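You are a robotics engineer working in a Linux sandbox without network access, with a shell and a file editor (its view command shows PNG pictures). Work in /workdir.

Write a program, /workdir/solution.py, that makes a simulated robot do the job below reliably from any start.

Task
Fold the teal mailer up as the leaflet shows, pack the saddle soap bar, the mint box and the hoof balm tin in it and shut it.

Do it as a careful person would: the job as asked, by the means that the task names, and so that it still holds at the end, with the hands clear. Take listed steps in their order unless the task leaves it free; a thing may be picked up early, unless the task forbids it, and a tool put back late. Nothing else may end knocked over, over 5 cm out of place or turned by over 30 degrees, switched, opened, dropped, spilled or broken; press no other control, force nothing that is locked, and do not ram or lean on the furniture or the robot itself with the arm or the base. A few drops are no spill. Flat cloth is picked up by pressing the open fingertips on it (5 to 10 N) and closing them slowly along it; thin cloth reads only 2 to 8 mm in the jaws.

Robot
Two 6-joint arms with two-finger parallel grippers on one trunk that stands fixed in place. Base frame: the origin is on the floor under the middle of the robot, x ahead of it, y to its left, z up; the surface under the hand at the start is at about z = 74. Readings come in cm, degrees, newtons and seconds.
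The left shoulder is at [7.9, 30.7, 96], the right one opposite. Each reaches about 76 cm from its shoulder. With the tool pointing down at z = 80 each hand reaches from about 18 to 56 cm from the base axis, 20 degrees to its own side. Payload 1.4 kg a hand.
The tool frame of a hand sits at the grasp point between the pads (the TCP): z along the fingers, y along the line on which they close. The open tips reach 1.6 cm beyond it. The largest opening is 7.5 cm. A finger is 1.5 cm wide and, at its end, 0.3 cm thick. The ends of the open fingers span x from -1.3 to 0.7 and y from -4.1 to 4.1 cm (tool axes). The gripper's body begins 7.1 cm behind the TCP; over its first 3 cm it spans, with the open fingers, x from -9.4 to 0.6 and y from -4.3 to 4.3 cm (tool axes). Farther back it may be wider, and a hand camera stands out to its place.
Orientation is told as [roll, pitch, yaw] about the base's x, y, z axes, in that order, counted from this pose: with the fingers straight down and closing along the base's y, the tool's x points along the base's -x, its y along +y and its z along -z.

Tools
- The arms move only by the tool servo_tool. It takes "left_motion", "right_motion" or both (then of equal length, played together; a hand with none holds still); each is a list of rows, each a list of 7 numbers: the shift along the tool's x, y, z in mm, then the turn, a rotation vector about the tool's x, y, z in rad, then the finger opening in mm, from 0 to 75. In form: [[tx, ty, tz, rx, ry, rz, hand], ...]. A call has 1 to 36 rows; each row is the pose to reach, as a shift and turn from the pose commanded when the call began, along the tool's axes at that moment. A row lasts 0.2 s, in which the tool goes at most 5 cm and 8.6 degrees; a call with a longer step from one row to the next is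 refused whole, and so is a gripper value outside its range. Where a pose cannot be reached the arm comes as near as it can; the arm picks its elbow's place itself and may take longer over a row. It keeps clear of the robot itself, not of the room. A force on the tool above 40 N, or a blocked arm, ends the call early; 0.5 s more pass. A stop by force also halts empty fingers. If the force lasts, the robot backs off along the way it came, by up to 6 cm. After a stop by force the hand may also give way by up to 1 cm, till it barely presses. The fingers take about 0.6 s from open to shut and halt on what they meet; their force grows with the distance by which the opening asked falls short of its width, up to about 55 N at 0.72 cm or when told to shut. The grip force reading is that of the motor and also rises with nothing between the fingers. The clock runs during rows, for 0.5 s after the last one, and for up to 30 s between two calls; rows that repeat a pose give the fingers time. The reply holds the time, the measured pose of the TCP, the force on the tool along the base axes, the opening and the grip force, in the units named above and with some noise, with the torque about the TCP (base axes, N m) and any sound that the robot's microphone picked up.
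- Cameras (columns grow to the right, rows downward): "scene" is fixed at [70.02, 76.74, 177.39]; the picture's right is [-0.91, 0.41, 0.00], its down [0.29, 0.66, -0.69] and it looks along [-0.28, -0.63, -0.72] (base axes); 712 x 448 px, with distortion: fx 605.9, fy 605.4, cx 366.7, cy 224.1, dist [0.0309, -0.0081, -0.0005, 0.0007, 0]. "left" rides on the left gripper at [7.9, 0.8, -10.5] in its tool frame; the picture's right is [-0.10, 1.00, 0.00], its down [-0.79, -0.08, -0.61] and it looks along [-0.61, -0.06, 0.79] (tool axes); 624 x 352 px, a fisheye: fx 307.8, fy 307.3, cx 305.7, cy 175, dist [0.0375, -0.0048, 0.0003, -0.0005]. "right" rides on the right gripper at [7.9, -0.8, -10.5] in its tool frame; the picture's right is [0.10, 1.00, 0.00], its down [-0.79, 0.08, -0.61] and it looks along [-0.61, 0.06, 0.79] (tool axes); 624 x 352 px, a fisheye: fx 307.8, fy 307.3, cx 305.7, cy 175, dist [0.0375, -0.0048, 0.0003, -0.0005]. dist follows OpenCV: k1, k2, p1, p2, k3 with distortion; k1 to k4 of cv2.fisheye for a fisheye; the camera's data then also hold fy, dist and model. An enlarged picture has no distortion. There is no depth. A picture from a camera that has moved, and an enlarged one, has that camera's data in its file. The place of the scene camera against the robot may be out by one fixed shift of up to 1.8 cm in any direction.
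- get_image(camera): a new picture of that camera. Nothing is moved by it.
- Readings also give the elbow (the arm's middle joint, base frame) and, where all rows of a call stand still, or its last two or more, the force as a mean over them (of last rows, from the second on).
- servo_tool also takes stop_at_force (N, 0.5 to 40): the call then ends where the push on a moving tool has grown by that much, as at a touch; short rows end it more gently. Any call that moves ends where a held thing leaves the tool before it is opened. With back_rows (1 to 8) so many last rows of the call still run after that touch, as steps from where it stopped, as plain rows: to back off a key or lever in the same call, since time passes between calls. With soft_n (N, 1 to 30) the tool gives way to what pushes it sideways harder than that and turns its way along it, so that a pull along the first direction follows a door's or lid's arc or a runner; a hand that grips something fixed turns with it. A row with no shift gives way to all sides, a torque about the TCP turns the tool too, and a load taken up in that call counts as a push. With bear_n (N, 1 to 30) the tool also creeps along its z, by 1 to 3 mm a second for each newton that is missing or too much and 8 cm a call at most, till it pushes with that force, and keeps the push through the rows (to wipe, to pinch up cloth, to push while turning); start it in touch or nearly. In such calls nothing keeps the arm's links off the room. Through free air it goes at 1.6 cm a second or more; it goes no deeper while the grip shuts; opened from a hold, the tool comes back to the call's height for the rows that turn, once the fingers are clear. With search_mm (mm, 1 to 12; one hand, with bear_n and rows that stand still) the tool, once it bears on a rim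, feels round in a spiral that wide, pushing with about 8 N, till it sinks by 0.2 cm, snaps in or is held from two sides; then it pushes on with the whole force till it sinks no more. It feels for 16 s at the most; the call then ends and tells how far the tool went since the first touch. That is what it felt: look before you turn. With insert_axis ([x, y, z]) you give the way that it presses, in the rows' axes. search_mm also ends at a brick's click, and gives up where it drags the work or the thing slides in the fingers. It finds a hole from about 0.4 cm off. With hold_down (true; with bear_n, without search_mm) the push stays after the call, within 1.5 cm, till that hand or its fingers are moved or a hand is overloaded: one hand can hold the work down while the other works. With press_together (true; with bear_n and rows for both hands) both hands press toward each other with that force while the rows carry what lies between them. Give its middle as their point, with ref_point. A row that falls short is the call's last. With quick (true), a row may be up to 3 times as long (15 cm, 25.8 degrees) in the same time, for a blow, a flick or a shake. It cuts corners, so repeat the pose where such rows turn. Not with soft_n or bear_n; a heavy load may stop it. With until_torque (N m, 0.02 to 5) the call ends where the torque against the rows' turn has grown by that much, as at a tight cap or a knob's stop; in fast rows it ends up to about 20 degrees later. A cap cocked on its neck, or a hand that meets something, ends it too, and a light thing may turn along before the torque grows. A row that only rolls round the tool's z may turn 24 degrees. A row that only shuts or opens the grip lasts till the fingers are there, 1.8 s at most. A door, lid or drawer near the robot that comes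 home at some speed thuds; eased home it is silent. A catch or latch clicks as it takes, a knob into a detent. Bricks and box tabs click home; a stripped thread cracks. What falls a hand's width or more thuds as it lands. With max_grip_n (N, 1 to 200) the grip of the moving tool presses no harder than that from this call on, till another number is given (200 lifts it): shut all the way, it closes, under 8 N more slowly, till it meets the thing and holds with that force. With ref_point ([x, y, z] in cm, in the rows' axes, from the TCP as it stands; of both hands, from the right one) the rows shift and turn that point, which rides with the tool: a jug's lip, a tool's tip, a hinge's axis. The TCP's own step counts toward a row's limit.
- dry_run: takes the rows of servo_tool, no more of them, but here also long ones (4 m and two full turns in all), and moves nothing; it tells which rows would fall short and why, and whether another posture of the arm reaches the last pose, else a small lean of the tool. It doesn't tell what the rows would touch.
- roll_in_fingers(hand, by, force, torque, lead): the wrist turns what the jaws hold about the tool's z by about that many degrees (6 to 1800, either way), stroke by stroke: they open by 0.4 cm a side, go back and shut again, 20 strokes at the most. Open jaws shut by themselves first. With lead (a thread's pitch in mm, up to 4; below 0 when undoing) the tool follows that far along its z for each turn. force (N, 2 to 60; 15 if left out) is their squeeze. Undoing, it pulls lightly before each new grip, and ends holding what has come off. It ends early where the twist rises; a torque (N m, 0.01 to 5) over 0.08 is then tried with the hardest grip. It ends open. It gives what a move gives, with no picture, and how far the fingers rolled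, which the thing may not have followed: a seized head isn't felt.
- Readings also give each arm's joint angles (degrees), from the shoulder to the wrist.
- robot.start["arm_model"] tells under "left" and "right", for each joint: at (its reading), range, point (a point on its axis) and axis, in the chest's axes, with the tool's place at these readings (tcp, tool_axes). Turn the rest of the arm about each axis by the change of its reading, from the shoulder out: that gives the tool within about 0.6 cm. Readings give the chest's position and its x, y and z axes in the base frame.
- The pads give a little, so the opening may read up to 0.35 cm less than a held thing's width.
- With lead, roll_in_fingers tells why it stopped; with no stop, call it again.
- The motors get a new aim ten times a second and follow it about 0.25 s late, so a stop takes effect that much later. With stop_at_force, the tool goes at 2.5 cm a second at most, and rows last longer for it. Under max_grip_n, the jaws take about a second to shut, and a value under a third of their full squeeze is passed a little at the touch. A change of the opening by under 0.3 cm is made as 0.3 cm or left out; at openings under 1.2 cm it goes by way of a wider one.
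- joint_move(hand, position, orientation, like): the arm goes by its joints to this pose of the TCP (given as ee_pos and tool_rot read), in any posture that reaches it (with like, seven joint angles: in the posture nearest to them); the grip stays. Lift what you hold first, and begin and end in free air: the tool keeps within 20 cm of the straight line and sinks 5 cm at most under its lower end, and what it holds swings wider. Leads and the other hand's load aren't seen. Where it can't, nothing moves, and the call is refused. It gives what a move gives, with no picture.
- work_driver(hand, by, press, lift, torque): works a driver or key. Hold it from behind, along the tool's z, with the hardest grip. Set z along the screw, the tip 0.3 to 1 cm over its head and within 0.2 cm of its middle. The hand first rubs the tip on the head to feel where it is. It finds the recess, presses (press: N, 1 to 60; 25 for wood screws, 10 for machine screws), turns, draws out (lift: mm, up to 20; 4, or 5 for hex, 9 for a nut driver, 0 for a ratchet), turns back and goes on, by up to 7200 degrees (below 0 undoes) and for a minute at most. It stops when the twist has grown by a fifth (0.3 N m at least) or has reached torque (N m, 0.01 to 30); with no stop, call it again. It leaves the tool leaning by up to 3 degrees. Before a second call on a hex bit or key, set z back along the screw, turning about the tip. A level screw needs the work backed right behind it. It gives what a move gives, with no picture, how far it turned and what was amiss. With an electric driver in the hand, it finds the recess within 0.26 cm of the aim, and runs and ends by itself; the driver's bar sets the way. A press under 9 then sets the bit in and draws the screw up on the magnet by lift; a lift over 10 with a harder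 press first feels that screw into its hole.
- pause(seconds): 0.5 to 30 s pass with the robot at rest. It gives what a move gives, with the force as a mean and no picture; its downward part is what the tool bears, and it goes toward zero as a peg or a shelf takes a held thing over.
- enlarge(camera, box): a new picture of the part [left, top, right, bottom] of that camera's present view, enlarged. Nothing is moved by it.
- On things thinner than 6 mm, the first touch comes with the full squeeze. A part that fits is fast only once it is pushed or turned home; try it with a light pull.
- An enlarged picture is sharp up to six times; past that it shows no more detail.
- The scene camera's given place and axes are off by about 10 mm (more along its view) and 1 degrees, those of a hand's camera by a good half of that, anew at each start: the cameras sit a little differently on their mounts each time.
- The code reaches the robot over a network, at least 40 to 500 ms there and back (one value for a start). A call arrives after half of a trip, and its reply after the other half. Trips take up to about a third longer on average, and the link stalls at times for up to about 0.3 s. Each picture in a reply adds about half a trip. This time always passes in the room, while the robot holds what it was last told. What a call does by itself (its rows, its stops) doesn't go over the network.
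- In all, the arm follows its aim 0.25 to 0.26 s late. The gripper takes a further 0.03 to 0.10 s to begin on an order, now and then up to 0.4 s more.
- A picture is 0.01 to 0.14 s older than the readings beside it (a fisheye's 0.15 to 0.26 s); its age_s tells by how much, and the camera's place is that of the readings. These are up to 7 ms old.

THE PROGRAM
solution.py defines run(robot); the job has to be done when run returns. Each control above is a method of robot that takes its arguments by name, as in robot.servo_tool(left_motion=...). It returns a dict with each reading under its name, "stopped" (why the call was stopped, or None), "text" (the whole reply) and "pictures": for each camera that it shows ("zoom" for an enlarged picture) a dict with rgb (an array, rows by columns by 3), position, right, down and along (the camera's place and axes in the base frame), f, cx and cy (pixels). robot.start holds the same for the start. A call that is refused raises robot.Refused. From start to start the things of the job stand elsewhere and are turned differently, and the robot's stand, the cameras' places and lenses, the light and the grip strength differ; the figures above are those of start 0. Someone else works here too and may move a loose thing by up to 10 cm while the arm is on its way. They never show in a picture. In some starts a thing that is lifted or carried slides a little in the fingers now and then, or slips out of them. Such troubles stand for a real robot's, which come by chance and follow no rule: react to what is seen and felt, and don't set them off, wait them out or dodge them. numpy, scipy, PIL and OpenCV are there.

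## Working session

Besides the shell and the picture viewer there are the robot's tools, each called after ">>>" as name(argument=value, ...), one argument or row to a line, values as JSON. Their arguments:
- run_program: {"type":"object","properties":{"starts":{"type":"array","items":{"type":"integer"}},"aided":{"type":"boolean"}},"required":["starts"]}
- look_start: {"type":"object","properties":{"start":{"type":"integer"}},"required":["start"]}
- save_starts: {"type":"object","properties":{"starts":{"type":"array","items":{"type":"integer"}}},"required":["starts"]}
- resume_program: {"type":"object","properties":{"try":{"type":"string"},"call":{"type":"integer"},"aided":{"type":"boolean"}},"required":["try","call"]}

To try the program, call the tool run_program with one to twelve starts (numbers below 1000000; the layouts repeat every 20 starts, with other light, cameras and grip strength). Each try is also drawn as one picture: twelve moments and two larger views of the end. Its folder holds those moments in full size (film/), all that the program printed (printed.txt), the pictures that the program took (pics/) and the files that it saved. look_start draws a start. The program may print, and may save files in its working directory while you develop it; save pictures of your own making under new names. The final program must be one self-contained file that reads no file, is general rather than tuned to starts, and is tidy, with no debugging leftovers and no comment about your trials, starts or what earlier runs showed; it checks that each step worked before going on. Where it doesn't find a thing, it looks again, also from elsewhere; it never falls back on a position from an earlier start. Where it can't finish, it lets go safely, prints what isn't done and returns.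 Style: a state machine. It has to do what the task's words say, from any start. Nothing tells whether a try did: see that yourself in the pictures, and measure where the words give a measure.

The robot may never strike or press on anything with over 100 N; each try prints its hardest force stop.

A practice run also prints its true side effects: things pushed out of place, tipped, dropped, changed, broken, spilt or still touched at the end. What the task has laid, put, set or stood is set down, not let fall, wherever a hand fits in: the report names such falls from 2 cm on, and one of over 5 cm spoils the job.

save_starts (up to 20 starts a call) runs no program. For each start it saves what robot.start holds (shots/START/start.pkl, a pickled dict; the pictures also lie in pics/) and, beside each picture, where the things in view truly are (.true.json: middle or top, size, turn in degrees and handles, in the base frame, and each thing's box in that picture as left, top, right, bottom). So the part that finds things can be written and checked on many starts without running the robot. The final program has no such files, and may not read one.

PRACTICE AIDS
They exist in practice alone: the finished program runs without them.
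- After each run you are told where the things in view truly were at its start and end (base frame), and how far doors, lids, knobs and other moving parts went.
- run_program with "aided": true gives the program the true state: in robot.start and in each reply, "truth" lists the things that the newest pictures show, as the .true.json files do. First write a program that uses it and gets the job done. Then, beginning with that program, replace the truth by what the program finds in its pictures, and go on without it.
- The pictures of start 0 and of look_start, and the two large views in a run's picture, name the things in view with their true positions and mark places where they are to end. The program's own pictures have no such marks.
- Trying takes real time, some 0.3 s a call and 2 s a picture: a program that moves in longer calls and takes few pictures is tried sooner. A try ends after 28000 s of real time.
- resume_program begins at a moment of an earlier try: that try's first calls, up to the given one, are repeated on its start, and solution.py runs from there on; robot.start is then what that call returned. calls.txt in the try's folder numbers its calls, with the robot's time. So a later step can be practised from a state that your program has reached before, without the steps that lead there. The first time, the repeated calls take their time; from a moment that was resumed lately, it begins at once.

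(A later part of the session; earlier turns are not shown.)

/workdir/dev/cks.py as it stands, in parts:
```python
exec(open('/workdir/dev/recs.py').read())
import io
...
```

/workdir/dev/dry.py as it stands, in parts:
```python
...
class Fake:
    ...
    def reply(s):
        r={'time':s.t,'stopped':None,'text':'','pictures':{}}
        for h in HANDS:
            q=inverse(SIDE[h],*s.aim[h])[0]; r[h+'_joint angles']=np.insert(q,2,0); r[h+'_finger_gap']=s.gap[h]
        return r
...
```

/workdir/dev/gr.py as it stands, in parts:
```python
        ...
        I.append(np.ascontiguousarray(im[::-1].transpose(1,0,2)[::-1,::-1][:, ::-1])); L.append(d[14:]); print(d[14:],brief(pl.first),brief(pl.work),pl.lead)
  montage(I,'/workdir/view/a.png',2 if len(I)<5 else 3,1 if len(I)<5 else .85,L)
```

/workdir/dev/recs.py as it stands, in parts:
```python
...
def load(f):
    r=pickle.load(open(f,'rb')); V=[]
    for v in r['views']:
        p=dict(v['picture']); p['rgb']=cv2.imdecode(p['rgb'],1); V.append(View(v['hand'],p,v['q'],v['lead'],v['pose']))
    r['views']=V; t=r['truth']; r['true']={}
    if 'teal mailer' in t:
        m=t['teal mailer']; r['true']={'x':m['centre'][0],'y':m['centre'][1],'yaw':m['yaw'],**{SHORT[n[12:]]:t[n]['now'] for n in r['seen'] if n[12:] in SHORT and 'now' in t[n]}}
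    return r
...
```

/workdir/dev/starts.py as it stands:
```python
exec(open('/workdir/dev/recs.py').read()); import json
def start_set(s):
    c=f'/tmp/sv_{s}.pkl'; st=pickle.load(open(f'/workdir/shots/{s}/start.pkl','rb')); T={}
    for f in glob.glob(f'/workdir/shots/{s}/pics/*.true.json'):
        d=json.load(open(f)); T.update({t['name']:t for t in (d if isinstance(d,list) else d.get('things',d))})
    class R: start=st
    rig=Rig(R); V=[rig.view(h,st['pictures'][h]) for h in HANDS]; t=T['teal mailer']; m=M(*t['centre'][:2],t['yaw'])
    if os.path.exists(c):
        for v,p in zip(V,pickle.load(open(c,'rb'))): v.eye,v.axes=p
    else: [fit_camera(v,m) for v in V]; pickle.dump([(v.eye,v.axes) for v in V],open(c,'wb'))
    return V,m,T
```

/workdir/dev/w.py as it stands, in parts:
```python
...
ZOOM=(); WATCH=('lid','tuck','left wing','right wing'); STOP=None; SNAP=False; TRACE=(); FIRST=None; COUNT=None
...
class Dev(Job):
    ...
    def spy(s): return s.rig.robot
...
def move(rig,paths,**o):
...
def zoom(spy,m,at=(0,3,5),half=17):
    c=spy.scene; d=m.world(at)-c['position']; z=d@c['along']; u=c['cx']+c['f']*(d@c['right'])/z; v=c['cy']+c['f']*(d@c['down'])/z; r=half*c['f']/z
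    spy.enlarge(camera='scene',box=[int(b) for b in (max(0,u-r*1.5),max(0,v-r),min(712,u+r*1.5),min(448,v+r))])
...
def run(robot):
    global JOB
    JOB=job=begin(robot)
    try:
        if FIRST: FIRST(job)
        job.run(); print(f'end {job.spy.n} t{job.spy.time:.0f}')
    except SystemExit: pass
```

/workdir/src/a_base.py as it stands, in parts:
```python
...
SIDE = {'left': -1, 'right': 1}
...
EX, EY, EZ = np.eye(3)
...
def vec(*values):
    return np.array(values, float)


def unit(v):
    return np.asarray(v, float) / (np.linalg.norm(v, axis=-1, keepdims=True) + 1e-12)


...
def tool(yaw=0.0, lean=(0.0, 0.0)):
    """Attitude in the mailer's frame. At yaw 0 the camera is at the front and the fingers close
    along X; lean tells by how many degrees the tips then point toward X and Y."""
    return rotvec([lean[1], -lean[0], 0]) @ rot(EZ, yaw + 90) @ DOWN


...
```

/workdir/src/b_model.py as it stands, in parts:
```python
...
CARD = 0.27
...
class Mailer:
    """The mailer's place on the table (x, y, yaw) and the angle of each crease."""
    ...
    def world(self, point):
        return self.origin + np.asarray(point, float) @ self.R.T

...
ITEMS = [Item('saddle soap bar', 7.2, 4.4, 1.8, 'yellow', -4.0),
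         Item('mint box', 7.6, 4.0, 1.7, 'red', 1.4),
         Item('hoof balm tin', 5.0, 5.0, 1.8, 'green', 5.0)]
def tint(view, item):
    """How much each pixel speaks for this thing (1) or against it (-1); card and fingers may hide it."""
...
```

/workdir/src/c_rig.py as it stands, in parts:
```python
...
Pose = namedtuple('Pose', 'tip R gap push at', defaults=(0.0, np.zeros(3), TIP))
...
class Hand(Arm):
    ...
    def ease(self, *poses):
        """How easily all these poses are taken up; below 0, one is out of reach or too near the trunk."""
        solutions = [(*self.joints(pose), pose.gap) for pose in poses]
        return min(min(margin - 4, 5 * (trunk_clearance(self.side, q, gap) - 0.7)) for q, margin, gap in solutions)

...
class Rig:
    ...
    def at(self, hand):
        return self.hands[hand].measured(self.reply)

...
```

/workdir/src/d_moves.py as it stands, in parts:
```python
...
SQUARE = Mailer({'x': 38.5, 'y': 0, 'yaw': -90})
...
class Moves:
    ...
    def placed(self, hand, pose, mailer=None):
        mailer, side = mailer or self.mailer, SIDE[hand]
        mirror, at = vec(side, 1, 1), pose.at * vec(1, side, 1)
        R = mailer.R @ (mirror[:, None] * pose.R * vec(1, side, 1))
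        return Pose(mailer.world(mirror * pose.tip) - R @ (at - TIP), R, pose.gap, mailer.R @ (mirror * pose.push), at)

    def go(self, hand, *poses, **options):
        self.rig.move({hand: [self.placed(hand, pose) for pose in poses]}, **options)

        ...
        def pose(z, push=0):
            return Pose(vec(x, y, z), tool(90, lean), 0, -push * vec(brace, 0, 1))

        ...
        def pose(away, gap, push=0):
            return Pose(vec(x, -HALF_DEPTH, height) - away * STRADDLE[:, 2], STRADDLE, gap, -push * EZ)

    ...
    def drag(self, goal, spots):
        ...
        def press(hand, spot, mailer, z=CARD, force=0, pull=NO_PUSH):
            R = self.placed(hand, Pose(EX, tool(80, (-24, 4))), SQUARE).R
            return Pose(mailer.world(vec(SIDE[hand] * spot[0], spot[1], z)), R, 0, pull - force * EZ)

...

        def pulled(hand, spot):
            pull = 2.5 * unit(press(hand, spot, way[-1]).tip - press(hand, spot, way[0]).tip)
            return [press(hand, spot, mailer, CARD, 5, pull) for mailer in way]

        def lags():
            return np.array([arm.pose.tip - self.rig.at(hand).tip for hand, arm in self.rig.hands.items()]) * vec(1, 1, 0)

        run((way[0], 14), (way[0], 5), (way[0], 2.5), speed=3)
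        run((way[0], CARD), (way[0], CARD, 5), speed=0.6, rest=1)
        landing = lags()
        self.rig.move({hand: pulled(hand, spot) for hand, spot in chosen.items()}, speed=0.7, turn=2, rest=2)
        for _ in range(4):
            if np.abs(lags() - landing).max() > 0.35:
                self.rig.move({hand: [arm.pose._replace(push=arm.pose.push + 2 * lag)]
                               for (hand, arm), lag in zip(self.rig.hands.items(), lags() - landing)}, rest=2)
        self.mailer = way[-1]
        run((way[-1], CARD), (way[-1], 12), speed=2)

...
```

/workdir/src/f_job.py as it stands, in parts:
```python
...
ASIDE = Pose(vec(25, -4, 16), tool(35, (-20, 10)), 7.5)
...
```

View /workdir/runs/104_start8/film.png

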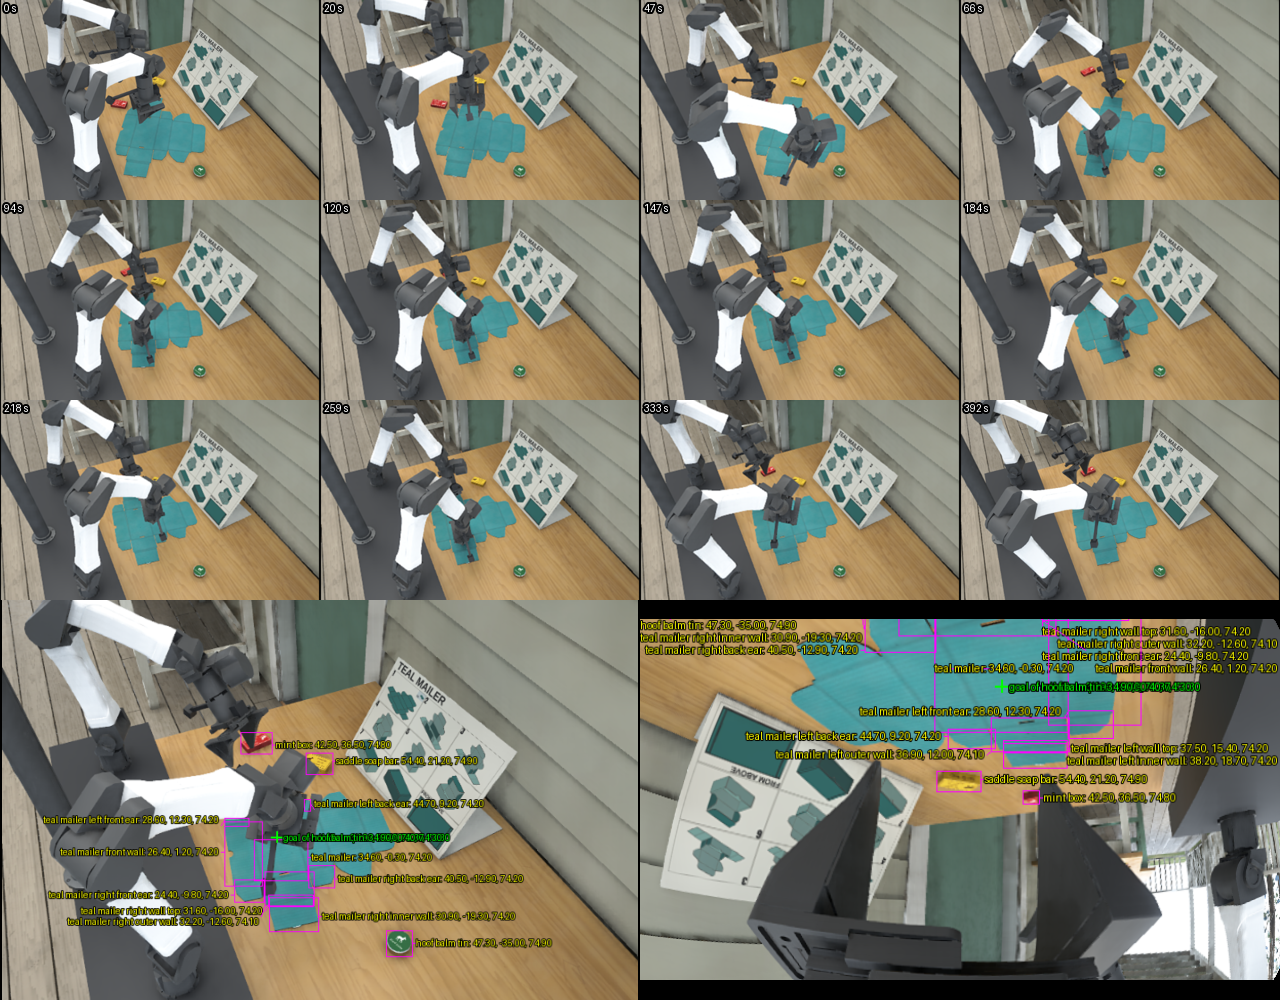

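```bash
cd /workdir; ls runs/104_start8/film runs/104_start3/film; sed -n 40,62p runs/104_start8/calls.txt | cut -c1-200; python3 dev/gr.py 104_start8 104_start3 2>&1 | tail -5
```

```text
runs/104_start3/film:
00_0s.png
01_25s.png
02_51s.png
03_69s.png
04_91s.png
05_118s.png
06_145s.png
07_183s.png
08_221s.png
09_263s.png
10_333s.png
11_370s.png

runs/104_start8/film:
00_0s.png
01_20s.png
02_47s.png
03_66s.png
04_94s.png
05_120s.png
06_147s.png
07_184s.png
08_218s.png
09_259s.png
10_333s.png
11_392s.png
40 93.7 s servo_tool
41 95.9 s servo_tool
42 99.3 s servo_tool
43 100.9 s servo_tool
44 103.1 s servo_tool
45 104.7 s servo_tool
46 107.5 s servo_tool
47 111.0 s servo_tool
48 111.2 s get_image
49 111.6 s get_image
50 119.7 s servo_tool
51 122.0 s servo_tool
52 125.0 s servo_tool
53 126.6 s servo_tool
54 128.6 s servo_tool
55 130.4 s servo_tool
56 131.8 s servo_tool
57 134.7 s servo_tool
58 138.2 s servo_tool
59 138.5 s get_image
60 138.9 s get_image
61 147.1 s servo_tool
62 149.3 s servo_tool
104_start8 M(36.5,0.0,-90)  M(38.5,0.0,-90)  right
104_start3 M(29.5,0.0,-90)  M(36.5,6.0,-90)  right
```

```bash
cd /workdir; cat > dev/o.py <<'EOF'
TRACE=('drag',); SNAP='z'; ZOOM=((0,3,2),22); COUNT=1
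EOF
python3 dev/build.py dev/w.py,dev/o.py runs/104_start8/ck_049.pkl runs/104_start3/ck_052.pkl; cat dev/build.py | head -40
```

```text
"""build.py [experiment.py[,more.py] [checkpoint.pkl ...]] -> solution.py (no argument: the final program)"""
import sys,glob,base64,zlib,pickle
s=''.join(open(f).read() for f in sorted(glob.glob('/workdir/src/*.py')))
if len(sys.argv)>1:
    s+=open('/workdir/dev/hooks.py').read()
    B=[open(f,'rb').read() for f in sys.argv[2:]]; s+=f"CHECKPOINTS={[base64.b64encode(zlib.compress(b)) for b in B]!r}\n"
    s+=''.join(open(f).read() for f in sys.argv[1].split(','))
open('/workdir/solution.py','w').write(s); compile(s,'solution.py','exec')
```

>>> resume_program(
  try="104_start8",
  call=49,
  aided=true,
)

```text
start 8: the program ran to its end; ended at 138 s after 19 calls; force stops 0; side effects: none; picture: runs/105_start8/film.png
truly, at the start (base frame, cm): teal mailer middle [35.4, -6.7, 74.1], turned -123.0 degrees; saddle soap bar middle [54.4, 21.2, 74.9], turned -51.0 degrees; teal mailer inside top [35.7, -6.9, 74.3], turned -123.0 degrees; mint box middle [29.9, 14.4, 74.8], turned 143.0 degrees; hoof balm tin middle [47.3, -35.0, 74.9], turned -69.0 degrees; teal mailer right outer wall middle [28.6, -17.1, 74.1], turned to -0.0 degrees (shut 90.0, open 0.0); teal mailer left front ear middle [34.7, 7.2, 74.1], turned to -0.0 degrees (shut 90.0, open 0.0); teal mailer right front ear middle [22.4, -11.6, 74.1], turned to -0.0 degrees (shut 90.0, open 0.0); teal mailer right wall top middle [26.7, -20.1, 74.1], turned to -0.0 degrees (shut 90.0, open 0.0); teal mailer right back ear middle [36.1, -20.6, 74.1], turned to 0.0 degrees (shut 90.0, open 0.0); teal mailer front wall middle [28.5, -2.2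, 74.1], turned to 0.0 degrees (shut 90.0, open 0.0); teal mailer back wall middle [42.4, -11.2, 74.1], turned to -0.0 degrees (shut 90.0, open 0.0); teal mailer right inner wall middle [24.8, -22.9, 74.1], turned to -0.0 degrees (shut 90.0, open 0.0); teal mailer left outer wall middle [42.3, 3.8, 74.1], turned to -0.0 degrees (shut 90.0, open 0.0); teal mailer left wall top middle [44.2, 6.7, 74.1], turned to -0.0 degrees (shut 90.0, open 0.0); teal mailer left inner wall middle [46.0, 9.5, 74.1], turned to -0.0 degrees (shut 90.0, open 0.0)
truly, at the end (base frame, cm): teal mailer middle [34.5, 0.0, 74.2], turned -98.0 degrees; saddle soap bar middle [54.4, 21.2, 74.9], turned -51.0 degrees; teal mailer inside top [34.9, -0.1, 74.3], turned -98.0 degrees; mint box middle [42.5, 36.5, 74.8], turned -170.0 degrees; hoof balm tin middle [47.3, -35.0, 74.9], turned -69.0 degrees; teal mailer right wall top middle [32.2, -15.8, 74.2], turned to 0.3 degrees (shut 90.0, open 0.0); teal mailer left outer wall middle [36.3, 12.4, 74.2], turned to -0.0 degrees (shut 90.0, open 0.0); teal mailer left wall top middle [36.9, 15.8, 74.2], turned to 0.3 degrees (shut 90.0, open 0.0); teal mailer left front ear middle [28.1, 12.3, 74.2], turned to 0.0 degrees (shut 90.0, open 0.0); teal mailer right outer wall middle [32.7, -12.4, 74.2], turned to -0.0 degrees (shut 90.0, open 0.0); teal mailer right inner wall middle [31.7, -19.2, 74.2], turned to 0.0 degrees (shut 90.0, open 0.0); teal mailer left inner wall middle [37.4, 19.2, 74.2], turned to 0.0 degrees (shut 90.0, open 0.0); teal mailer right front ear middle [24.8, -9.9, 74.2], turned to 0.0 degrees (shut 90.0, open 0.0); teal mailer right back ear middle [40.9, -12.3, 74.2], turned to 0.1 degrees (shut 90.0, open 0.0);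 teal mailer left back ear middle [44.2, 9.9, 74.2], turned to 0.0 degrees (shut 90.0, open 0.0); teal mailer front wall middle [26.3, 1.2, 74.2], turned to 0.0 degrees (shut 90.0, open 0.0)
truly, parts that move: teal mailer right outer wall turns from 90 (shut) to 0 (open) degrees: -0 at the start, -0 to -0 on the way, -0 at the end; teal mailer left front ear turns from 90 (shut) to 0 (open) degrees: -0 at the start, -0 to -0 on the way, 0 at the end; teal mailer right front ear turns from 90 (shut) to 0 (open) degrees: -0 at the start, -0 to -0 on the way, 0 at the end; teal mailer right wall top turns from 90 (shut) to 0 (open) degrees: -0 at the start, -0 to 0.4 on the way, 0.3 at the end; teal mailer right back ear turns from 90 (shut) to 0 (open) degrees: 0 at the start, 0 to 0.1 on the way, 0.1 at the end; teal mailer front wall turns from 90 (shut) to 0 (open) degrees: 0 at the start, 0 to 0 on the way, 0 at the end; teal mailer back wall turns from 90 (shut) to 0 (open) degrees: -0 at the start, -0 to -0 on the way, -0 at the end; teal mailer right inner wall turns from 90 (shut) to 0 (open) degrees: -0 at the start, -0 to -0 on the way, 0 at the end
```

```bash
cd /workdir; cat runs/105_start8/log.txt | cut -c1-170; ls runs/105_start8/pics | head -30
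```

```text
49 t112 shift
    50 run l tip=[12.6 -0.5  2.4] e=[ 0.1 -0.5 -0.1] dR=[-2.  1. -0.] g=3.49
    50 run r tip=[13.  -1.   2.2] e=[ 0.5 -1.  -0.3] dR=[-2. -1.  1.] g=0.00
        M(35.2,-0.3,74.2,-101) 
    52 run l tip=[12.4  0.1  0.8] e=[-0.1  0.1  0.5] dR=[ 1.  0. -1.] g=0.00
    52 run r tip=[12.5 -0.4  0.6] e=[-0.  -0.4  0.3] dR=[-0. -0.  1.] g=0.00
        M(35.2,-0.4,74.1,-101) 
    54 drag l tip=[12.5 -0.4  0.7] e=[-0.   0.7  0.4] dR=[ 1. -0.  0.] g=0.00
    54 drag r tip=[12.5  0.8  0.5] e=[ 0.4 -2.5  0.2] dR=[-6. -1.  0.] g=0.00
        M(35.5,-0.4,74.1,-98) 
    56 drag l tip=[12.5 -0.9  0.7] e=[0.  0.2 0.5] dR=[ 1. -0.  0.] g=0.00
    56 drag r tip=[11.2  7.6  1.1] e=[-0.9  4.2  0.8] dR=[8. 2. 0.] g=0.00
        M(36.1,-0.3,74.1,-94) rw=0
    58 drag l tip=[12.5 -1.   0.7] e=[0.  0.1 0.4] dR=[ 1. -0.  0.] g=0.00
    58 drag r tip=[11.8  5.8  0.5] e=[-0.3  2.5  0.3] dR=[4. 0. 1.] g=0.00
        M(35.9,-0.3,74.2,-95) rw=0
    60 drag l tip=[12.6 -1.5  0.7] e=[ 0.1 -0.3  0.4] dR=[-1.  0.  1.] g=0.00
    60 drag r tip=[12.2  3.   0.4] e=[ 0.1 -0.3  0.1] dR=[-2. -0.  0.] g=0.00
        M(34.6,0.0,74.1,-98) rw=0
    62 drag l tip=[12.6 -1.4  0.7] e=[ 0.1 -0.3  0.5] dR=[-0.  0.  1.] g=0.00
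    62 drag r tip=[12.3  2.6  0.4] e=[ 0.2 -0.8  0.1] dR=[-3. -0.  0.] g=0.00
        M(34.5,0.0,74.2,-98) rw=0
    64 run l tip=[12.2  0.4 12.1] e=[-0.3  0.4  0.1] dR=[ 1. -0.  0.] g=0.00
    64 run r tip=[12.3  0.6 12.2] e=[-0.2  0.6  0.2] dR=[1. 2. 0.] g=0.00
        M(34.5,0.0,74.2,-98) rw=0
  saw a0.90 M(34.7,0.3,-98) rbe=3 | [-0.08 -0.08 -0.27] 
066_right.json
066_right.png
068_zoom.json
068_zoom.png
071_zoom.json
071_zoom.png
073_zoom.json
073_zoom.png
075_zoom.json
075_zoom.png
078_zoom.json
078_zoom.png
080_zoom.json
080_zoom.png
082_zoom.json
082_zoom.png
085_zoom.json
085_zoom.png
087_left.json
087_left.png
088_right.json
088_right.png
```

```bash
cd /workdir; cat > dev/o.py <<'EOF'
def card(job):
    zoom(job.spy,job.mailer,(0,3,2),22); t=job.spy.new.get('teal mailer')
    return Mailer({'x':t['centre'][0]+job.off['x'],'y':t['centre'][1]+job.off['y'],'yaw':t['yaw']+job.off['yaw']}) if t else None
def trial(job,N,lean,ff,spot=(12.5,0),yaw=80,hand='right',d=EX):
    m=card(job) or job.mailer; job.mailer=m
    R=job.placed(hand,Pose(EX,tool(yaw,lean)),SQUARE).R; loc=vec(SIDE[hand]*spot[0],spot[1],CARD); p=m.world(loc)
    if job.rig.hands[hand].ease(Pose(p,R),Pose(p+5*d,R))<0: print('no',lean); return
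    mv=lambda *a,**o: job.rig.move({hand:list(a)},**o)
    mv(Pose(p+8*EZ,R),Pose(p+2*EZ,R)); mv(Pose(p,R),Pose(p,R,0,-N*EZ),speed=.6,rest=1)
    t0=job.rig.at(hand).tip; out=f'N{N} lean{lean} yaw{yaw} ff{ff} d{d[:2]} z{t0[2]-74:.2f} F{np.round(job.rig.reply[hand+"_contact_force"])}:'
    for s in (1.5,3,4.5):
        mv(Pose(p+s*d,R,0,ff*d-N*EZ),speed=.5,rest=1); t=job.rig.at(hand).tip; F=np.round(job.rig.reply[hand+"_contact_force"]); c=card(job)
        out+=f' | {s}: tip{(t-t0)@d:.1f} z{t[2]-74:.2f} card{c and (c.world(loc)-p)@d:.1f} F{F}'
    print(out)
    mv(Pose(t*vec(1,1,0)+74.3*EZ,R),Pose(t+8*EZ,R),speed=1)
def FIRST(job):
    job.go('left',ASIDE)
    for N,lean,ff in ((5,(-24,4),2.5),(10,(-24,4),5),(3,(-24,4),1.5),(5,(-24,-12),2.5),(5,(-20,25),2.5)):
        trial(job,N,lean,ff); trial(job,N,lean,ff,d=-EX)
    raise SystemExit
EOF
python3 dev/build.py dev/w.py,dev/o.py runs/104_start8/ck_049.pkl
```

```text
(no output)
```

>>> resume_program(
  try="104_start8",
  call=49,
  aided=true,
)

```text
start 8: the program ran to its end; ended at 254 s after 101 calls; force stops 0; side effects: none; picture: runs/106_start8/film.png
truly, at the start (base frame, cm): teal mailer middle [35.4, -6.7, 74.1], turned -123.0 degrees; saddle soap bar middle [54.4, 21.2, 74.9], turned -51.0 degrees; teal mailer inside top [35.7, -6.9, 74.3], turned -123.0 degrees; mint box middle [29.9, 14.4, 74.8], turned 143.0 degrees; hoof balm tin middle [47.3, -35.0, 74.9], turned -69.0 degrees; teal mailer right outer wall middle [28.6, -17.1, 74.1], turned to -0.0 degrees (shut 90.0, open 0.0); teal mailer left front ear middle [34.7, 7.2, 74.1], turned to -0.0 degrees (shut 90.0, open 0.0); teal mailer right front ear middle [22.4, -11.6, 74.1], turned to -0.0 degrees (shut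 90.0, open 0.0); teal mailer right wall top middle [26.7, -20.1, 74.1], turned to -0.0 degrees (shut 90.0, open 0.0); teal mailer right back ear middle [36.1, -20.6, 74.1], turned to 0.0 degrees (shut 90.0, open 0.0); teal mailer front wall middle [28.5, -2.2, 74.1], turned to 0.0 degrees (shut 90.0, open 0.0); teal mailer back wall middle [42.4, -11.2, 74.1], turned to -0.0 degrees (shut 90.0, open 0.0); teal mailer right inner wall middle [24.8, -22.9, 74.1], turned to -0.0 degrees (shut 90.0, open 0.0); teal mailer left outer wall middle [42.3, 3.8, 74.1], turned to -0.0 degrees (shut 90.0, open 0.0); teal mailer left wall top middle [44.2, 6.7, 74.1], turned to -0.0 degrees (shut 90.0, open 0.0); teal mailer left inner wall middle [46.0, 9.5, 74.1], turned to -0.0 degrees (shut 90.0, open 0.0)
truly, at the end (base frame, cm): teal mailer middle [35.9, 1.7, 74.2], turned -108.0 degrees; saddle soap bar middle [54.4, 21.2, 74.9], turned -51.0 degrees; teal mailer inside top [36.2, 1.6, 74.3], turned -108.0 degrees; mint box middle [42.5, 36.5, 74.8], turned -170.0 degrees; hoof balm tin middle [47.3, -35.0, 74.9], turned -69.0 degrees; teal mailer right outer wall middle [31.9, -10.2, 74.2], turned to -0.0 degrees (shut 90.0, open 0.0); teal mailer right wall top middle [30.8, -13.5, 74.2], turned to 0.4 degrees (shut 90.0, open 0.0); teal mailer right inner wall middle [29.7, -16.7, 74.2], turned to 0.0 degrees (shut 90.0, open 0.0); teal mailer right front ear middle [24.6, -6.4, 74.2], turned to 0.0 degrees (shut 90.0, open 0.0); teal mailer right back ear middle [40.0, -11.6, 74.2], turned to 0.0 degrees (shut 90.0, open 0.0); teal mailer front wall middle [28.0, 4.3, 74.2], turned to 0.0 degrees (shut 90.0, open 0.0); teal mailer left inner wall middle [42.0,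 20.1, 74.2], turned to 0.0 degrees (shut 90.0, open 0.0); teal mailer back wall middle [43.8, -1.0, 74.2], turned to -0.0 degrees (shut 90.0, open 0.0); teal mailer left wall top middle [40.9, 16.8, 74.2], turned to 0.3 degrees (shut 90.0, open 0.0); teal mailer right lid wing middle [48.1, -13.5, 74.2], turned to 0.0 degrees (shut 90.0, open 0.0); teal mailer left front ear middle [31.7, 14.9, 74.2], turned to 0.0 degrees (shut 90.0, open 0.0)
truly, parts that move: teal mailer right outer wall turns from 90 (shut) to 0 (open) degrees: -0 at the start, -0 to -0 on the way, -0 at the end; teal mailer left front ear turns from 90 (shut) to 0 (open) degrees: -0 at the start, -0 to -0 on the way, 0 at the end; teal mailer right front ear turns from 90 (shut) to 0 (open) degrees: -0 at the start, -0 to -0 on the way, 0 at the end; teal mailer right wall top turns from 90 (shut) to 0 (open) degrees: -0 at the start, -0 to 0.4 on the way, 0.4 at the end; teal mailer right back ear turns from 90 (shut) to 0 (open) degrees: 0 at the start, 0 to 0.1 on the way, 0 at the end; teal mailer front wall turns from 90 (shut) to 0 (open) degrees: 0 at the start, 0 to 0 on the way, 0 at the end; teal mailer back wall turns from 90 (shut) to 0 (open) degrees: -0 at the start, -0 to -0 on the way, -0 at the end; teal mailer right inner wall turns from 90 (shut) to 0 (open) degrees: -0 at the start, -0 to -0 on the way, 0 at the end
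```

```bash
cd /workdir; cat runs/106_start8/log.txt | cut -c1-260
```

```text
N5 lean(-24, 4) yaw80 ff2.5 d[1. 0.] z0.60 F[ 0. -2. 14.]: | 1.5: tip0.8 z0.54 card0.7 F[-6. -1.  8.] | 3: tip2.0 z0.51 card1.9 F[-7. -0. 10.] | 4.5: tip3.0 z0.52 card2.6 F[-7. -0. 10.]
N5 lean(-24, 4) yaw80 ff2.5 d[-1. -0.] z0.61 F[-0. -2. 12.]: | 1.5: tip1.3 z0.53 card0.8 F[4. 1. 3.] | 3: tip2.5 z0.53 card1.9 F[ 5. -0.  4.] | 4.5: tip3.6 z0.53 card2.8 F[5. 0. 5.]
N10 lean(-24, 4) yaw80 ff5 d[1. 0.] z0.55 F[-1. -2. 20.]: | 1.5: tip0.3 z0.52 card0.0 F[-10.  -0.  17.] | 3: tip1.6 z0.49 card1.1 F[-9. -1. 16.] | 4.5: tip3.0 z0.50 card2.4 F[-11.  -1.  16.]
N10 lean(-24, 4) yaw80 ff5 d[-1. -0.] z0.52 F[ 1. -2. 19.]: | 1.5: tip1.3 z0.37 card0.8 F[ 6. -1. 10.] | 3: tip3.0 z0.40 card2.2 F[ 6. -0.  9.] | 4.5: tip4.3 z0.35 card3.4 F[ 6. -2. 10.]
N3 lean(-24, 4) yaw80 ff1.5 d[1. 0.] z0.59 F[-1. -3. 12.]: | 1.5: tip0.2 z0.60 card0.0 F[-6. -2. 11.] | 3: tip1.4 z0.53 card1.2 F[-7.  0. 10.] | 4.5: tip2.9 z0.51 card2.7 F[-7. -1. 10.]
N3 lean(-24, 4) yaw80 ff1.5 d[-1. -0.] z0.62 F[-1. -1. 12.]: | 1.5: tip0.8 z0.57 card0.6 F[4. 0. 2.] | 3: tip2.1 z0.56 card1.6 F[4. 0. 3.] | 4.5: tip3.4 z0.57 card2.7 F[ 5. -0.  4.]
N5 lean(-24, -12) yaw80 ff2.5 d[1. 0.] z0.55 F[-1. -1. 10.]: | 1.5: tip0.9 z0.50 card0.7 F[-5.  0.  7.] | 3: tip2.4 z0.50 card2.0 F[-6. -0.  7.] | 4.5: tip3.7 z0.47 card3.3 F[-7. -0.  7.]
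N5 lean(-24, -12) yaw80 ff2.5 d[-1. -0.] z0.53 F[1. 0. 9.]: | 1.5: tip1.2 z0.53 card0.8 F[6. 0. 4.] | 3: tip3.0 z0.54 card2.4 F[ 5. -0.  4.] | 4.5: tip4.4 z0.52 card3.9 F[ 6. -1.  5.]
N5 lean(-20, 25) yaw80 ff2.5 d[1. 0.] z0.66 F[-6. -3. 20.]: | 1.5: tip1.6 z0.72 card1.9 F[-6. -2. 12.] | 3: tip3.1 z0.75 card3.3 F[-5. -2. 10.] | 4.5: tip4.4 z0.72 card4.4 F[-9. -2. 13.]
N5 lean(-20, 25) yaw80 ff2.5 d[-1. -0.] z0.66 F[-5. -3. 18.]: | 1.5: tip0.8 z0.61 card0.6 F[4. 0. 4.] | 3: tip2.1 z0.59 card1.7 F[ 4. -1.  4.] | 4.5: tip3.9 z0.62 card3.2 F[3. 1. 4.]
```

```bash
cd /workdir; python3 - <<'EOF'
p='src/d_moves.py'; s=open(p).read()
a=s.index("        def pulled(hand, spot):"); b=s.index("        self.mailer = way[-1]\n        run((way[-1], CARD)")
s=s[:a]+'''        def pulled(hand, spot):
            pull = 3 * unit(press(hand, spot, way[-1]).tip - press(hand, spot, way[0]).tip)
            return [press(hand, spot, mailer, CARD, 5, pull) for mailer in way]

        def lags(mailer):
            return np.array([press(hand, spot, mailer).tip - self.rig.at(hand).tip for hand, spot in chosen.items()]) * vec(1, 1, 0)

        run((way[0], 14), (way[0], 5), (way[0], 2.5), speed=3)
        run((way[0], CARD), (way[0], CARD, 5), speed=0.6, rest=1)
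        landing = lags(way[0])
        self.rig.move({hand: pulled(hand, spot) for hand, spot in chosen.items()}, speed=0.7, turn=2, rest=2)
        for _ in range(3):
            left = np.clip(lags(way[-1]) - landing, -1.2, 1.2)
            if np.abs(left).max() > 0.35:
                self.rig.move({hand: [arm.pose._replace(tip=arm.pose.tip + lag)]
                               for (hand, arm), lag in zip(self.rig.hands.items(), left)}, speed=0.4, rest=2)
'''+s[b:]
open(p,'w').write(s)
EOF
cat > dev/o.py <<'EOF'
TRACE=('drag',); SNAP='z'; ZOOM=((0,3,2),22); COUNT=3; STOP=('calibrate',)
EOF
python3 dev/build.py dev/w.py,dev/o.py runs/104_start8/ck_049.pkl runs/104_start3/ck_052.pkl
```

```text
(no output)
```

>>> resume_program(
  try="104_start8",
  call=49,
  aided=true,
)

```text
start 8: the program ran to its end; ended at 131 s after 13 calls; force stops 0; side effects: none; picture: runs/107_start8/film.png
truly, at the start (base frame, cm): teal mailer middle [35.4, -6.7, 74.1], turned -123.0 degrees; saddle soap bar middle [54.4, 21.2, 74.9], turned -51.0 degrees; teal mailer inside top [35.7, -6.9, 74.3], turned -123.0 degrees; mint box middle [29.9, 14.4, 74.8], turned 143.0 degrees; hoof balm tin middle [47.3, -35.0, 74.9], turned -69.0 degrees; teal mailer right outer wall middle [28.6, -17.1, 74.1], turned to -0.0 degrees (shut 90.0, open 0.0); teal mailer left front ear middle [34.7, 7.2, 74.1], turned to -0.0 degrees (shut 90.0, open 0.0); teal mailer right front ear middle [22.4, -11.6, 74.1], turned to -0.0 degrees (shut 90.0, open 0.0); teal mailer right wall top middle [26.7, -20.1, 74.1], turned to -0.0 degrees (shut 90.0, open 0.0); teal mailer right back ear middle [36.1, -20.6, 74.1], turned to 0.0 degrees (shut 90.0, open 0.0); teal mailer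 front wall middle [28.5, -2.2, 74.1], turned to 0.0 degrees (shut 90.0, open 0.0); teal mailer back wall middle [42.4, -11.2, 74.1], turned to -0.0 degrees (shut 90.0, open 0.0); teal mailer right inner wall middle [24.8, -22.9, 74.1], turned to -0.0 degrees (shut 90.0, open 0.0); teal mailer left outer wall middle [42.3, 3.8, 74.1], turned to -0.0 degrees (shut 90.0, open 0.0); teal mailer left wall top middle [44.2, 6.7, 74.1], turned to -0.0 degrees (shut 90.0, open 0.0); teal mailer left inner wall middle [46.0, 9.5, 74.1], turned to -0.0 degrees (shut 90.0, open 0.0)
truly, at the end (base frame, cm): teal mailer middle [36.1, -0.2, 74.2], turned -94.0 degrees; saddle soap bar middle [54.4, 21.2, 74.9], turned -51.0 degrees; teal mailer inside top [36.5, -0.3, 74.3], turned -94.0 degrees; mint box middle [42.5, 36.5, 74.8], turned -170.0 degrees; hoof balm tin middle [47.3, -35.0, 74.9], turned -69.0 degrees; teal mailer left front ear middle [28.7, 11.5, 74.2], turned to 0.0 degrees (shut 90.0, open 0.0); teal mailer left wall top middle [37.1, 15.7, 74.2], turned to 0.3 degrees (shut 90.0, open 0.0); teal mailer left outer wall middle [36.9, 12.2, 74.1], turned to -0.0 degrees (shut 90.0, open 0.0); teal mailer right wall top middle [35.0, -16.2, 74.2], turned to 0.4 degrees (shut 90.0, open 0.0); teal mailer right outer wall middle [35.2, -12.7, 74.1], turned to -0.0 degrees (shut 90.0, open 0.0); teal mailer left inner wall middle [37.4, 19.1, 74.2], turned to 0.0 degrees (shut 90.0, open 0.0); teal mailer right inner wall middle [34.7, -19.6, 74.2], turned to 0.0 degrees (shut 90.0, open 0.0); teal mailer right front ear middle [27.2, -10.9, 74.2], turned to 0.0 degrees (shut 90.0, open 0.0); teal mailer right back ear middle [43.4, -12.0, 74.2], turned to 0.1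 degrees (shut 90.0, open 0.0); teal mailer left back ear middle [45.0, 10.4, 74.2], turned to 0.0 degrees (shut 90.0, open 0.0); teal mailer front wall middle [27.8, 0.3, 74.2], turned to 0.0 degrees (shut 90.0, open 0.0)
truly, parts that move: teal mailer right outer wall turns from 90 (shut) to 0 (open) degrees: -0 at the start, -0 to -0 on the way, -0 at the end; teal mailer left front ear turns from 90 (shut) to 0 (open) degrees: -0 at the start, -0 to -0 on the way, 0 at the end; teal mailer right front ear turns from 90 (shut) to 0 (open) degrees: -0 at the start, -0 to -0 on the way, 0 at the end; teal mailer right wall top turns from 90 (shut) to 0 (open) degrees: -0 at the start, -0 to 0.4 on the way, 0.4 at the end; teal mailer right back ear turns from 90 (shut) to 0 (open) degrees: 0 at the start, 0 to 0.1 on the way, 0.1 at the end; teal mailer front wall turns from 90 (shut) to 0 (open) degrees: 0 at the start, 0 to 0 on the way, 0 at the end; teal mailer back wall turns from 90 (shut) to 0 (open) degrees: -0 at the start, -0 to -0 on the way, 0 at the end; teal mailer right inner wall turns from 90 (shut) to 0 (open) degrees: -0 at the start, -0 to -0 on the way, 0 at the end
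```

>>> resume_program(
  try="104_start3",
  call=52,
  aided=true,
)

```text
start 3: the program ran to its end; ended at 130 s after 15 calls; force stops 0; side effects: none; picture: runs/108_start3/film.png
truly, at the start (base frame, cm): teal mailer middle [25.2, 0.0, 74.1], turned -106.0 degrees; saddle soap bar middle [54.7, 31.5, 74.9], turned -75.0 degrees; teal mailer inside top [25.6, -0.1, 74.3], turned -106.0 degrees; mint box middle [48.2, 19.9, 74.8], turned 176.0 degrees; hoof balm tin middle [27.1, -41.9, 74.9], turned -137.0 degrees; teal mailer right back ear middle [29.9, -13.1, 74.1], turned to 0.0 degrees (shut 90.0, open 0.0); teal mailer left wall top middle [29.6, 15.3, 74.1], turned to -0.0 degrees (shut 90.0, open 0.0); teal mailer left outer wall middle [28.7, 12.0, 74.1], turned to -0.0 degrees (shut 90.0, open 0.0); teal mailer left inner wall middle [30.6, 18.6, 74.1], turned to -0.0 degrees (shut 90.0, open 0.0); teal mailer right lid wing middle [38.0, -14.7, 74.1], turned to 0.0 degrees (shut 90.0, open 0.0); teal mailer left back ear middle [36.1, 8.5, 74.1], turned to 0.0 degrees (shut 90.0, open 0.0); teal mailer back wall middle [33.2, -2.4, 74.1], turned to -0.0 degrees (shut 90.0, open 0.0); teal mailer right outer wall middle [21.7, -12.0, 74.1], turned to -0.0 degrees (shut 90.0, open 0.0); teal mailer left front ear middle [20.5, 13.0, 74.1], turned to -0.0 degrees (shut 90.0, open 0.0); teal mailer lid middle [41.0, -4.6, 74.1], turned to -0.0 degrees (shut 90.0, open 0.0); teal mailer right wall top middle [20.7, -15.4, 74.1], turned to -0.0 degrees (shut 90.0, open 0.0)
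truly, at the end (base frame, cm): teal mailer middle [30.1, 0.1, 74.2], turned -93.0 degrees; saddle soap bar middle [54.7, 31.5, 74.9], turned -75.0 degrees; teal mailer inside top [30.5, 0.1, 74.3], turned -93.0 degrees; mint box middle [44.7, 42.9, 74.8], turned -162.0 degrees; hoof balm tin middle [27.1, -41.9, 74.9], turned -137.0 degrees; teal mailer left wall top middle [30.9, 16.1, 74.2], turned to 0.2 degrees (shut 90.0, open 0.0); teal mailer left outer wall middle [30.7, 12.6, 74.2], turned to 0.0 degrees (shut 90.0, open 0.0); teal mailer right wall top middle [29.4, -15.9, 74.2], turned to -0.0 degrees (shut 90.0, open 0.0); teal mailer right outer wall middle [29.6, -12.4, 74.2], turned to 0.0 degrees (shut 90.0, open 0.0); teal mailer left inner wall middle [31.0, 19.5, 74.2], turned to 0.1 degrees (shut 90.0, open 0.0); teal mailer right inner wall middle [29.2, -19.3, 74.2], turned to 0.0 degrees (shut 90.0, open 0.0); teal mailer left front ear middle [22.5, 11.7, 74.2], turned to 0.0 degrees (shut 90.0, open 0.0); teal mailer right back ear middle [37.8, -11.5, 74.2], turned to -0.0 degrees (shut 90.0, open 0.0); teal mailer left back ear middle [38.8, 11.0, 74.2], turned to 0.0 degrees (shut 90.0, open 0.0); teal mailer right front ear middle [21.5, -10.8, 74.2], turned to 0.0 degrees (shut 90.0, open 0.0); teal mailer right lid wing middle [46.1, -11.1, 74.2], turned to 0.0 degrees (shut 90.0, open 0.0)
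truly, parts that move: teal mailer right back ear turns from 90 (shut) to 0 (open) degrees: 0 at the start, -0.1 to 0 on the way, -0 at the end; teal mailer left wall top turns from 90 (shut) to 0 (open) degrees: -0 at the start, -0.2 to 0.2 on the way, 0.2 at the end; teal mailer left outer wall turns from 90 (shut) to 0 (open) degrees: -0 at the start, -0 to -0 on the way, 0 at the end; teal mailer left inner wall turns from 90 (shut) to 0 (open) degrees: -0 at the start, -0 to 0.2 on the way, 0.1 at the end; teal mailer right lid wing turns from 90 (shut) to 0 (open) degrees: 0 at the start, -0.1 to 0 on the way, 0 at the end; teal mailer left back ear turns from 90 (shut) to 0 (open) degrees: 0 at the start, 0 to 0 on the way, 0 at the end; teal mailer back wall turns from 90 (shut) to 0 (open) degrees: -0 at the start, -0 to -0 on the way, -0 at the end; teal mailer right outer wall turns from 90 (shut) to 0 (open) degrees: -0 at the start, -0 to -0 on the way, 0 at the end
```

```bash
cd /workdir; cat runs/107_start8/log.txt runs/108_start3/log.txt | grep -v " run [lr]" | cut -c1-130
```

```text
49 t112 shift
        M(35.2,-0.3,74.2,-101) 
        M(35.2,-0.4,74.1,-101) 
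    54 drag l tip=[12.5 -0.7  0.7] e=[-0.   0.4  0.4] dR=[ 1. -0.  0.] g=0.00
    54 drag r tip=[12.4  1.6  0.5] e=[ 0.3 -1.7  0.2] dR=[-4. -0. -0.] g=0.00
        M(35.7,-0.3,74.1,-96) 
    56 drag l tip=[12.5 -0.9  0.7] e=[0.1 0.5 0.4] dR=[1. 0. 0.] g=0.00
    56 drag r tip=[12.2  2.6  0.5] e=[ 0.4 -1.9  0.2] dR=[-5. -1. -0.] g=0.00
        M(36.0,-0.3,74.1,-94) 
        M(36.1,-0.2,74.2,-94) 
  saw a0.88 M(36.2,0.1,-93)  | [-0.16 -0.12  0.29] 
stop before ('calibrate',)
52 t110 shift
        M(27.7,0.2,74.2,-99) rw=-0
        M(27.6,0.2,74.1,-99) rw=-0
    57 drag l tip=[12.8  0.6  0.7] e=[ 0.2 -0.2  0.5] dR=[-1.  0. -0.] g=0.02
    57 drag r tip=[10.3 10.4  0.5] e=[ 1.  -2.   0.2] dR=[-5. -2. -0.] g=0.00
        M(29.0,0.1,74.1,-96) rw=0
    59 drag l tip=[12.8  0.9  0.7] e=[0.3 0.1 0.5] dR=[-0.  0.  0.] g=0.02
    59 drag r tip=[ 9.7 11.8  0.5] e=[ 1.3 -1.7  0.2] dR=[-4. -2. -1.] g=0.00
        M(29.8,0.1,74.1,-94) rw=0
    61 drag l tip=[12.9  0.9  0.7] e=[0.4 0.4 0.5] dR=[1. 1. 1.] g=0.02
    61 drag r tip=[ 9.4 12.2  0.4] e=[ 1.4 -1.5  0.2] dR=[-4. -2. -1.] g=0.00
        M(30.1,0.1,74.1,-93) rw=0
        M(30.1,0.1,74.2,-93) rw=0
  saw a0.94 M(29.2,0.0,-92) li=4 rbe=3 | [-0.11  0.02  0.52] 
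stop before ('calibrate',)
```

```bash
cd /workdir; cat dev/fi.py; cat dev/recs.py | head -30; ls runs/104_start4 | grep find | head; ls runs/104_start0 | grep find
```

```text
exec(open('/workdir/dev/starts.py').read())
def job(s):
    V,m,T=start_set(s); g=Ground(V,m); out=f'{s:2d}'
    for it in ITEMS:
        for W in ([V[0]],[V[1]],V):
            t0=time.time(); sp=find_item(it,W,lambda p:on_map(g.table,p)>0); t=T.get(it.name)
            out+=' '+it.colour[0]+('-' if sp is None else f"[{np.linalg.norm(sp.centre[:2]-t['centre'][:2]):.1f} {wrap(sp.heading-t['yaw'],180)*(it.length>it.width):.0f} {sp.fit:.2f}]")
    return out+f' {time.time()-t0:.1f}s'
if __name__=='__main__':
    from multiprocessing import Pool
    for o in Pool(2).map(job,range(20)): print(o)
exec(open('/workdir/dev/lab.py').read())
import pickle,sys,os,time
sys.path.insert(0,'/workdir/dev'); from montage import montage
SHORT={'front wall':'front','back wall':'back','lid':'lid','tuck flap':'tuck'}
for _h in HANDS: SHORT.update({f'{_h} front ear':f'{_h} front ear',f'{_h} back ear':f'{_h} back ear',f'{_h} lid wing':f'{_h} wing',f'{_h} outer wall':f'{_h} outer',f'{_h} wall top':f'{_h} top',f'{_h} inner wall':f'{_h} inner'})
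def abbr(n): return ''.join(w[0] for w in n.split()) if ' ' in n else n
def brief(m): return f"M({m['x']:.1f},{m['y']:.1f},{m['yaw']:.0f}) "+' '.join(f"{abbr(k)}={m[k]:.0f}" for k in NAMES[1:] if abs(m[k])>2.5)
def load(f):
    r=pickle.load(open(f,'rb')); V=[]
    for v in r['views']:
        p=dict(v['picture']); p['rgb']=cv2.imdecode(p['rgb'],1); V.append(View(v['hand'],p,v['q'],v['lead'],v['pose']))
    r['views']=V; t=r['truth']; r['true']={}
    if 'teal mailer' in t:
        m=t['teal mailer']; r['true']={'x':m['centre'][0],'y':m['centre'][1],'yaw':m['yaw'],**{SHORT[n[12:]]:t[n]['now'] for n in r['seen'] if n[12:] in SHORT and 'now' in t[n]}}
    return r
def draw(v,m,z=1.3):
    im=cv2.resize(v.rgb[...,::-1],None,fx=z,fy=z,interpolation=cv2.INTER_CUBIC)
    if m is None: return im
    P=m.place(RIM_PANEL,RIM_POINT); px=v.project(P); d,_=m.cast(v.eye,unit(P-v.eye)); vis=d>np.linalg.norm(P-v.eye,axis=1)-.5
    for p in px[vis]: cv2.circle(im,tuple(int(c) for c in (p+.5)*z),1,(0,0,255),-1)
    return im
rec_016_findh.pkl
rec_016_findm.pkl
rec_016_finds.pkl
rec_278_finds.pkl
rec_281_finds.pkl
rec_283_finds.pkl
rec_286_finds.pkl
rec_288_finds.pkl
rec_291_finds.pkl
rec_293_finds.pkl
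rec_016_findh.pkl
rec_016_findm.pkl
rec_016_finds.pkl
rec_021_finds.pkl
rec_023_finds.pkl
rec_031_finds.pkl
rec_035_findm.pkl
rec_037_findm.pkl
rec_045_findm.pkl
rec_300_finds.pkl
rec_302_finds.pkl
rec_313_finds.pkl
rec_315_finds.pkl
rec_317_finds.pkl
rec_327_finds.pkl
rec_334_finds.pkl
rec_336_finds.pkl
rec_338_finds.pkl
rec_340_finds.pkl
rec_342_finds.pkl
rec_344_finds.pkl
rec_354_finds.pkl
rec_371_finds.pkl
rec_373_finds.pkl
rec_376_finds.pkl
rec_378_finds.pkl
rec_381_finds.pkl
rec_383_finds.pkl
rec_386_finds.pkl
rec_388_finds.pkl
rec_391_finds.pkl
rec_393_finds.pkl
rec_396_finds.pkl
rec_398_finds.pkl
```

```bash
cd /workdir; cat > dev/fv.py <<'EOF'
"""fv.py rec... : item records with tint -> view/a.png"""
exec(open('/workdir/dev/recs.py').read())
import glob
ims=[]
for f in sys.argv[1:]:
    for g in sorted(glob.glob('/workdir/runs/'+f+'*')):
        r=load(g); it=next(i for i in ITEMS if i.name==r['item'])
        for v in r['views']:
            t=tint(v,it); im=v.rgb[...,::-1].copy()
            c,_=cv2.findContours((t>.5).astype(np.uint8),cv2.RETR_LIST,cv2.CHAIN_APPROX_NONE); cv2.drawContours(im,c,-1,(255,0,255),1)
            cv2.putText(im,g.split('/runs/')[1][:-4],(4,14),0,.45,(0,0,255),1); ims.append(im)
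n=2 if len(ims)<=6 else 3
while len(ims)%n: ims.append(0*ims[0])
cv2.imwrite('/workdir/view/a.png',np.vstack([np.hstack(ims[i:i+n]) for i in range(0,len(ims),n)]))
EOF
python3 dev/fv.py 104_start4/rec_278_f 104_start4/rec_283_f 104_start0/rec_300_f 104_start0/rec_302_f 104_start0/rec_315_f 104_start0/rec_317_f
```

```text
(no output)
```

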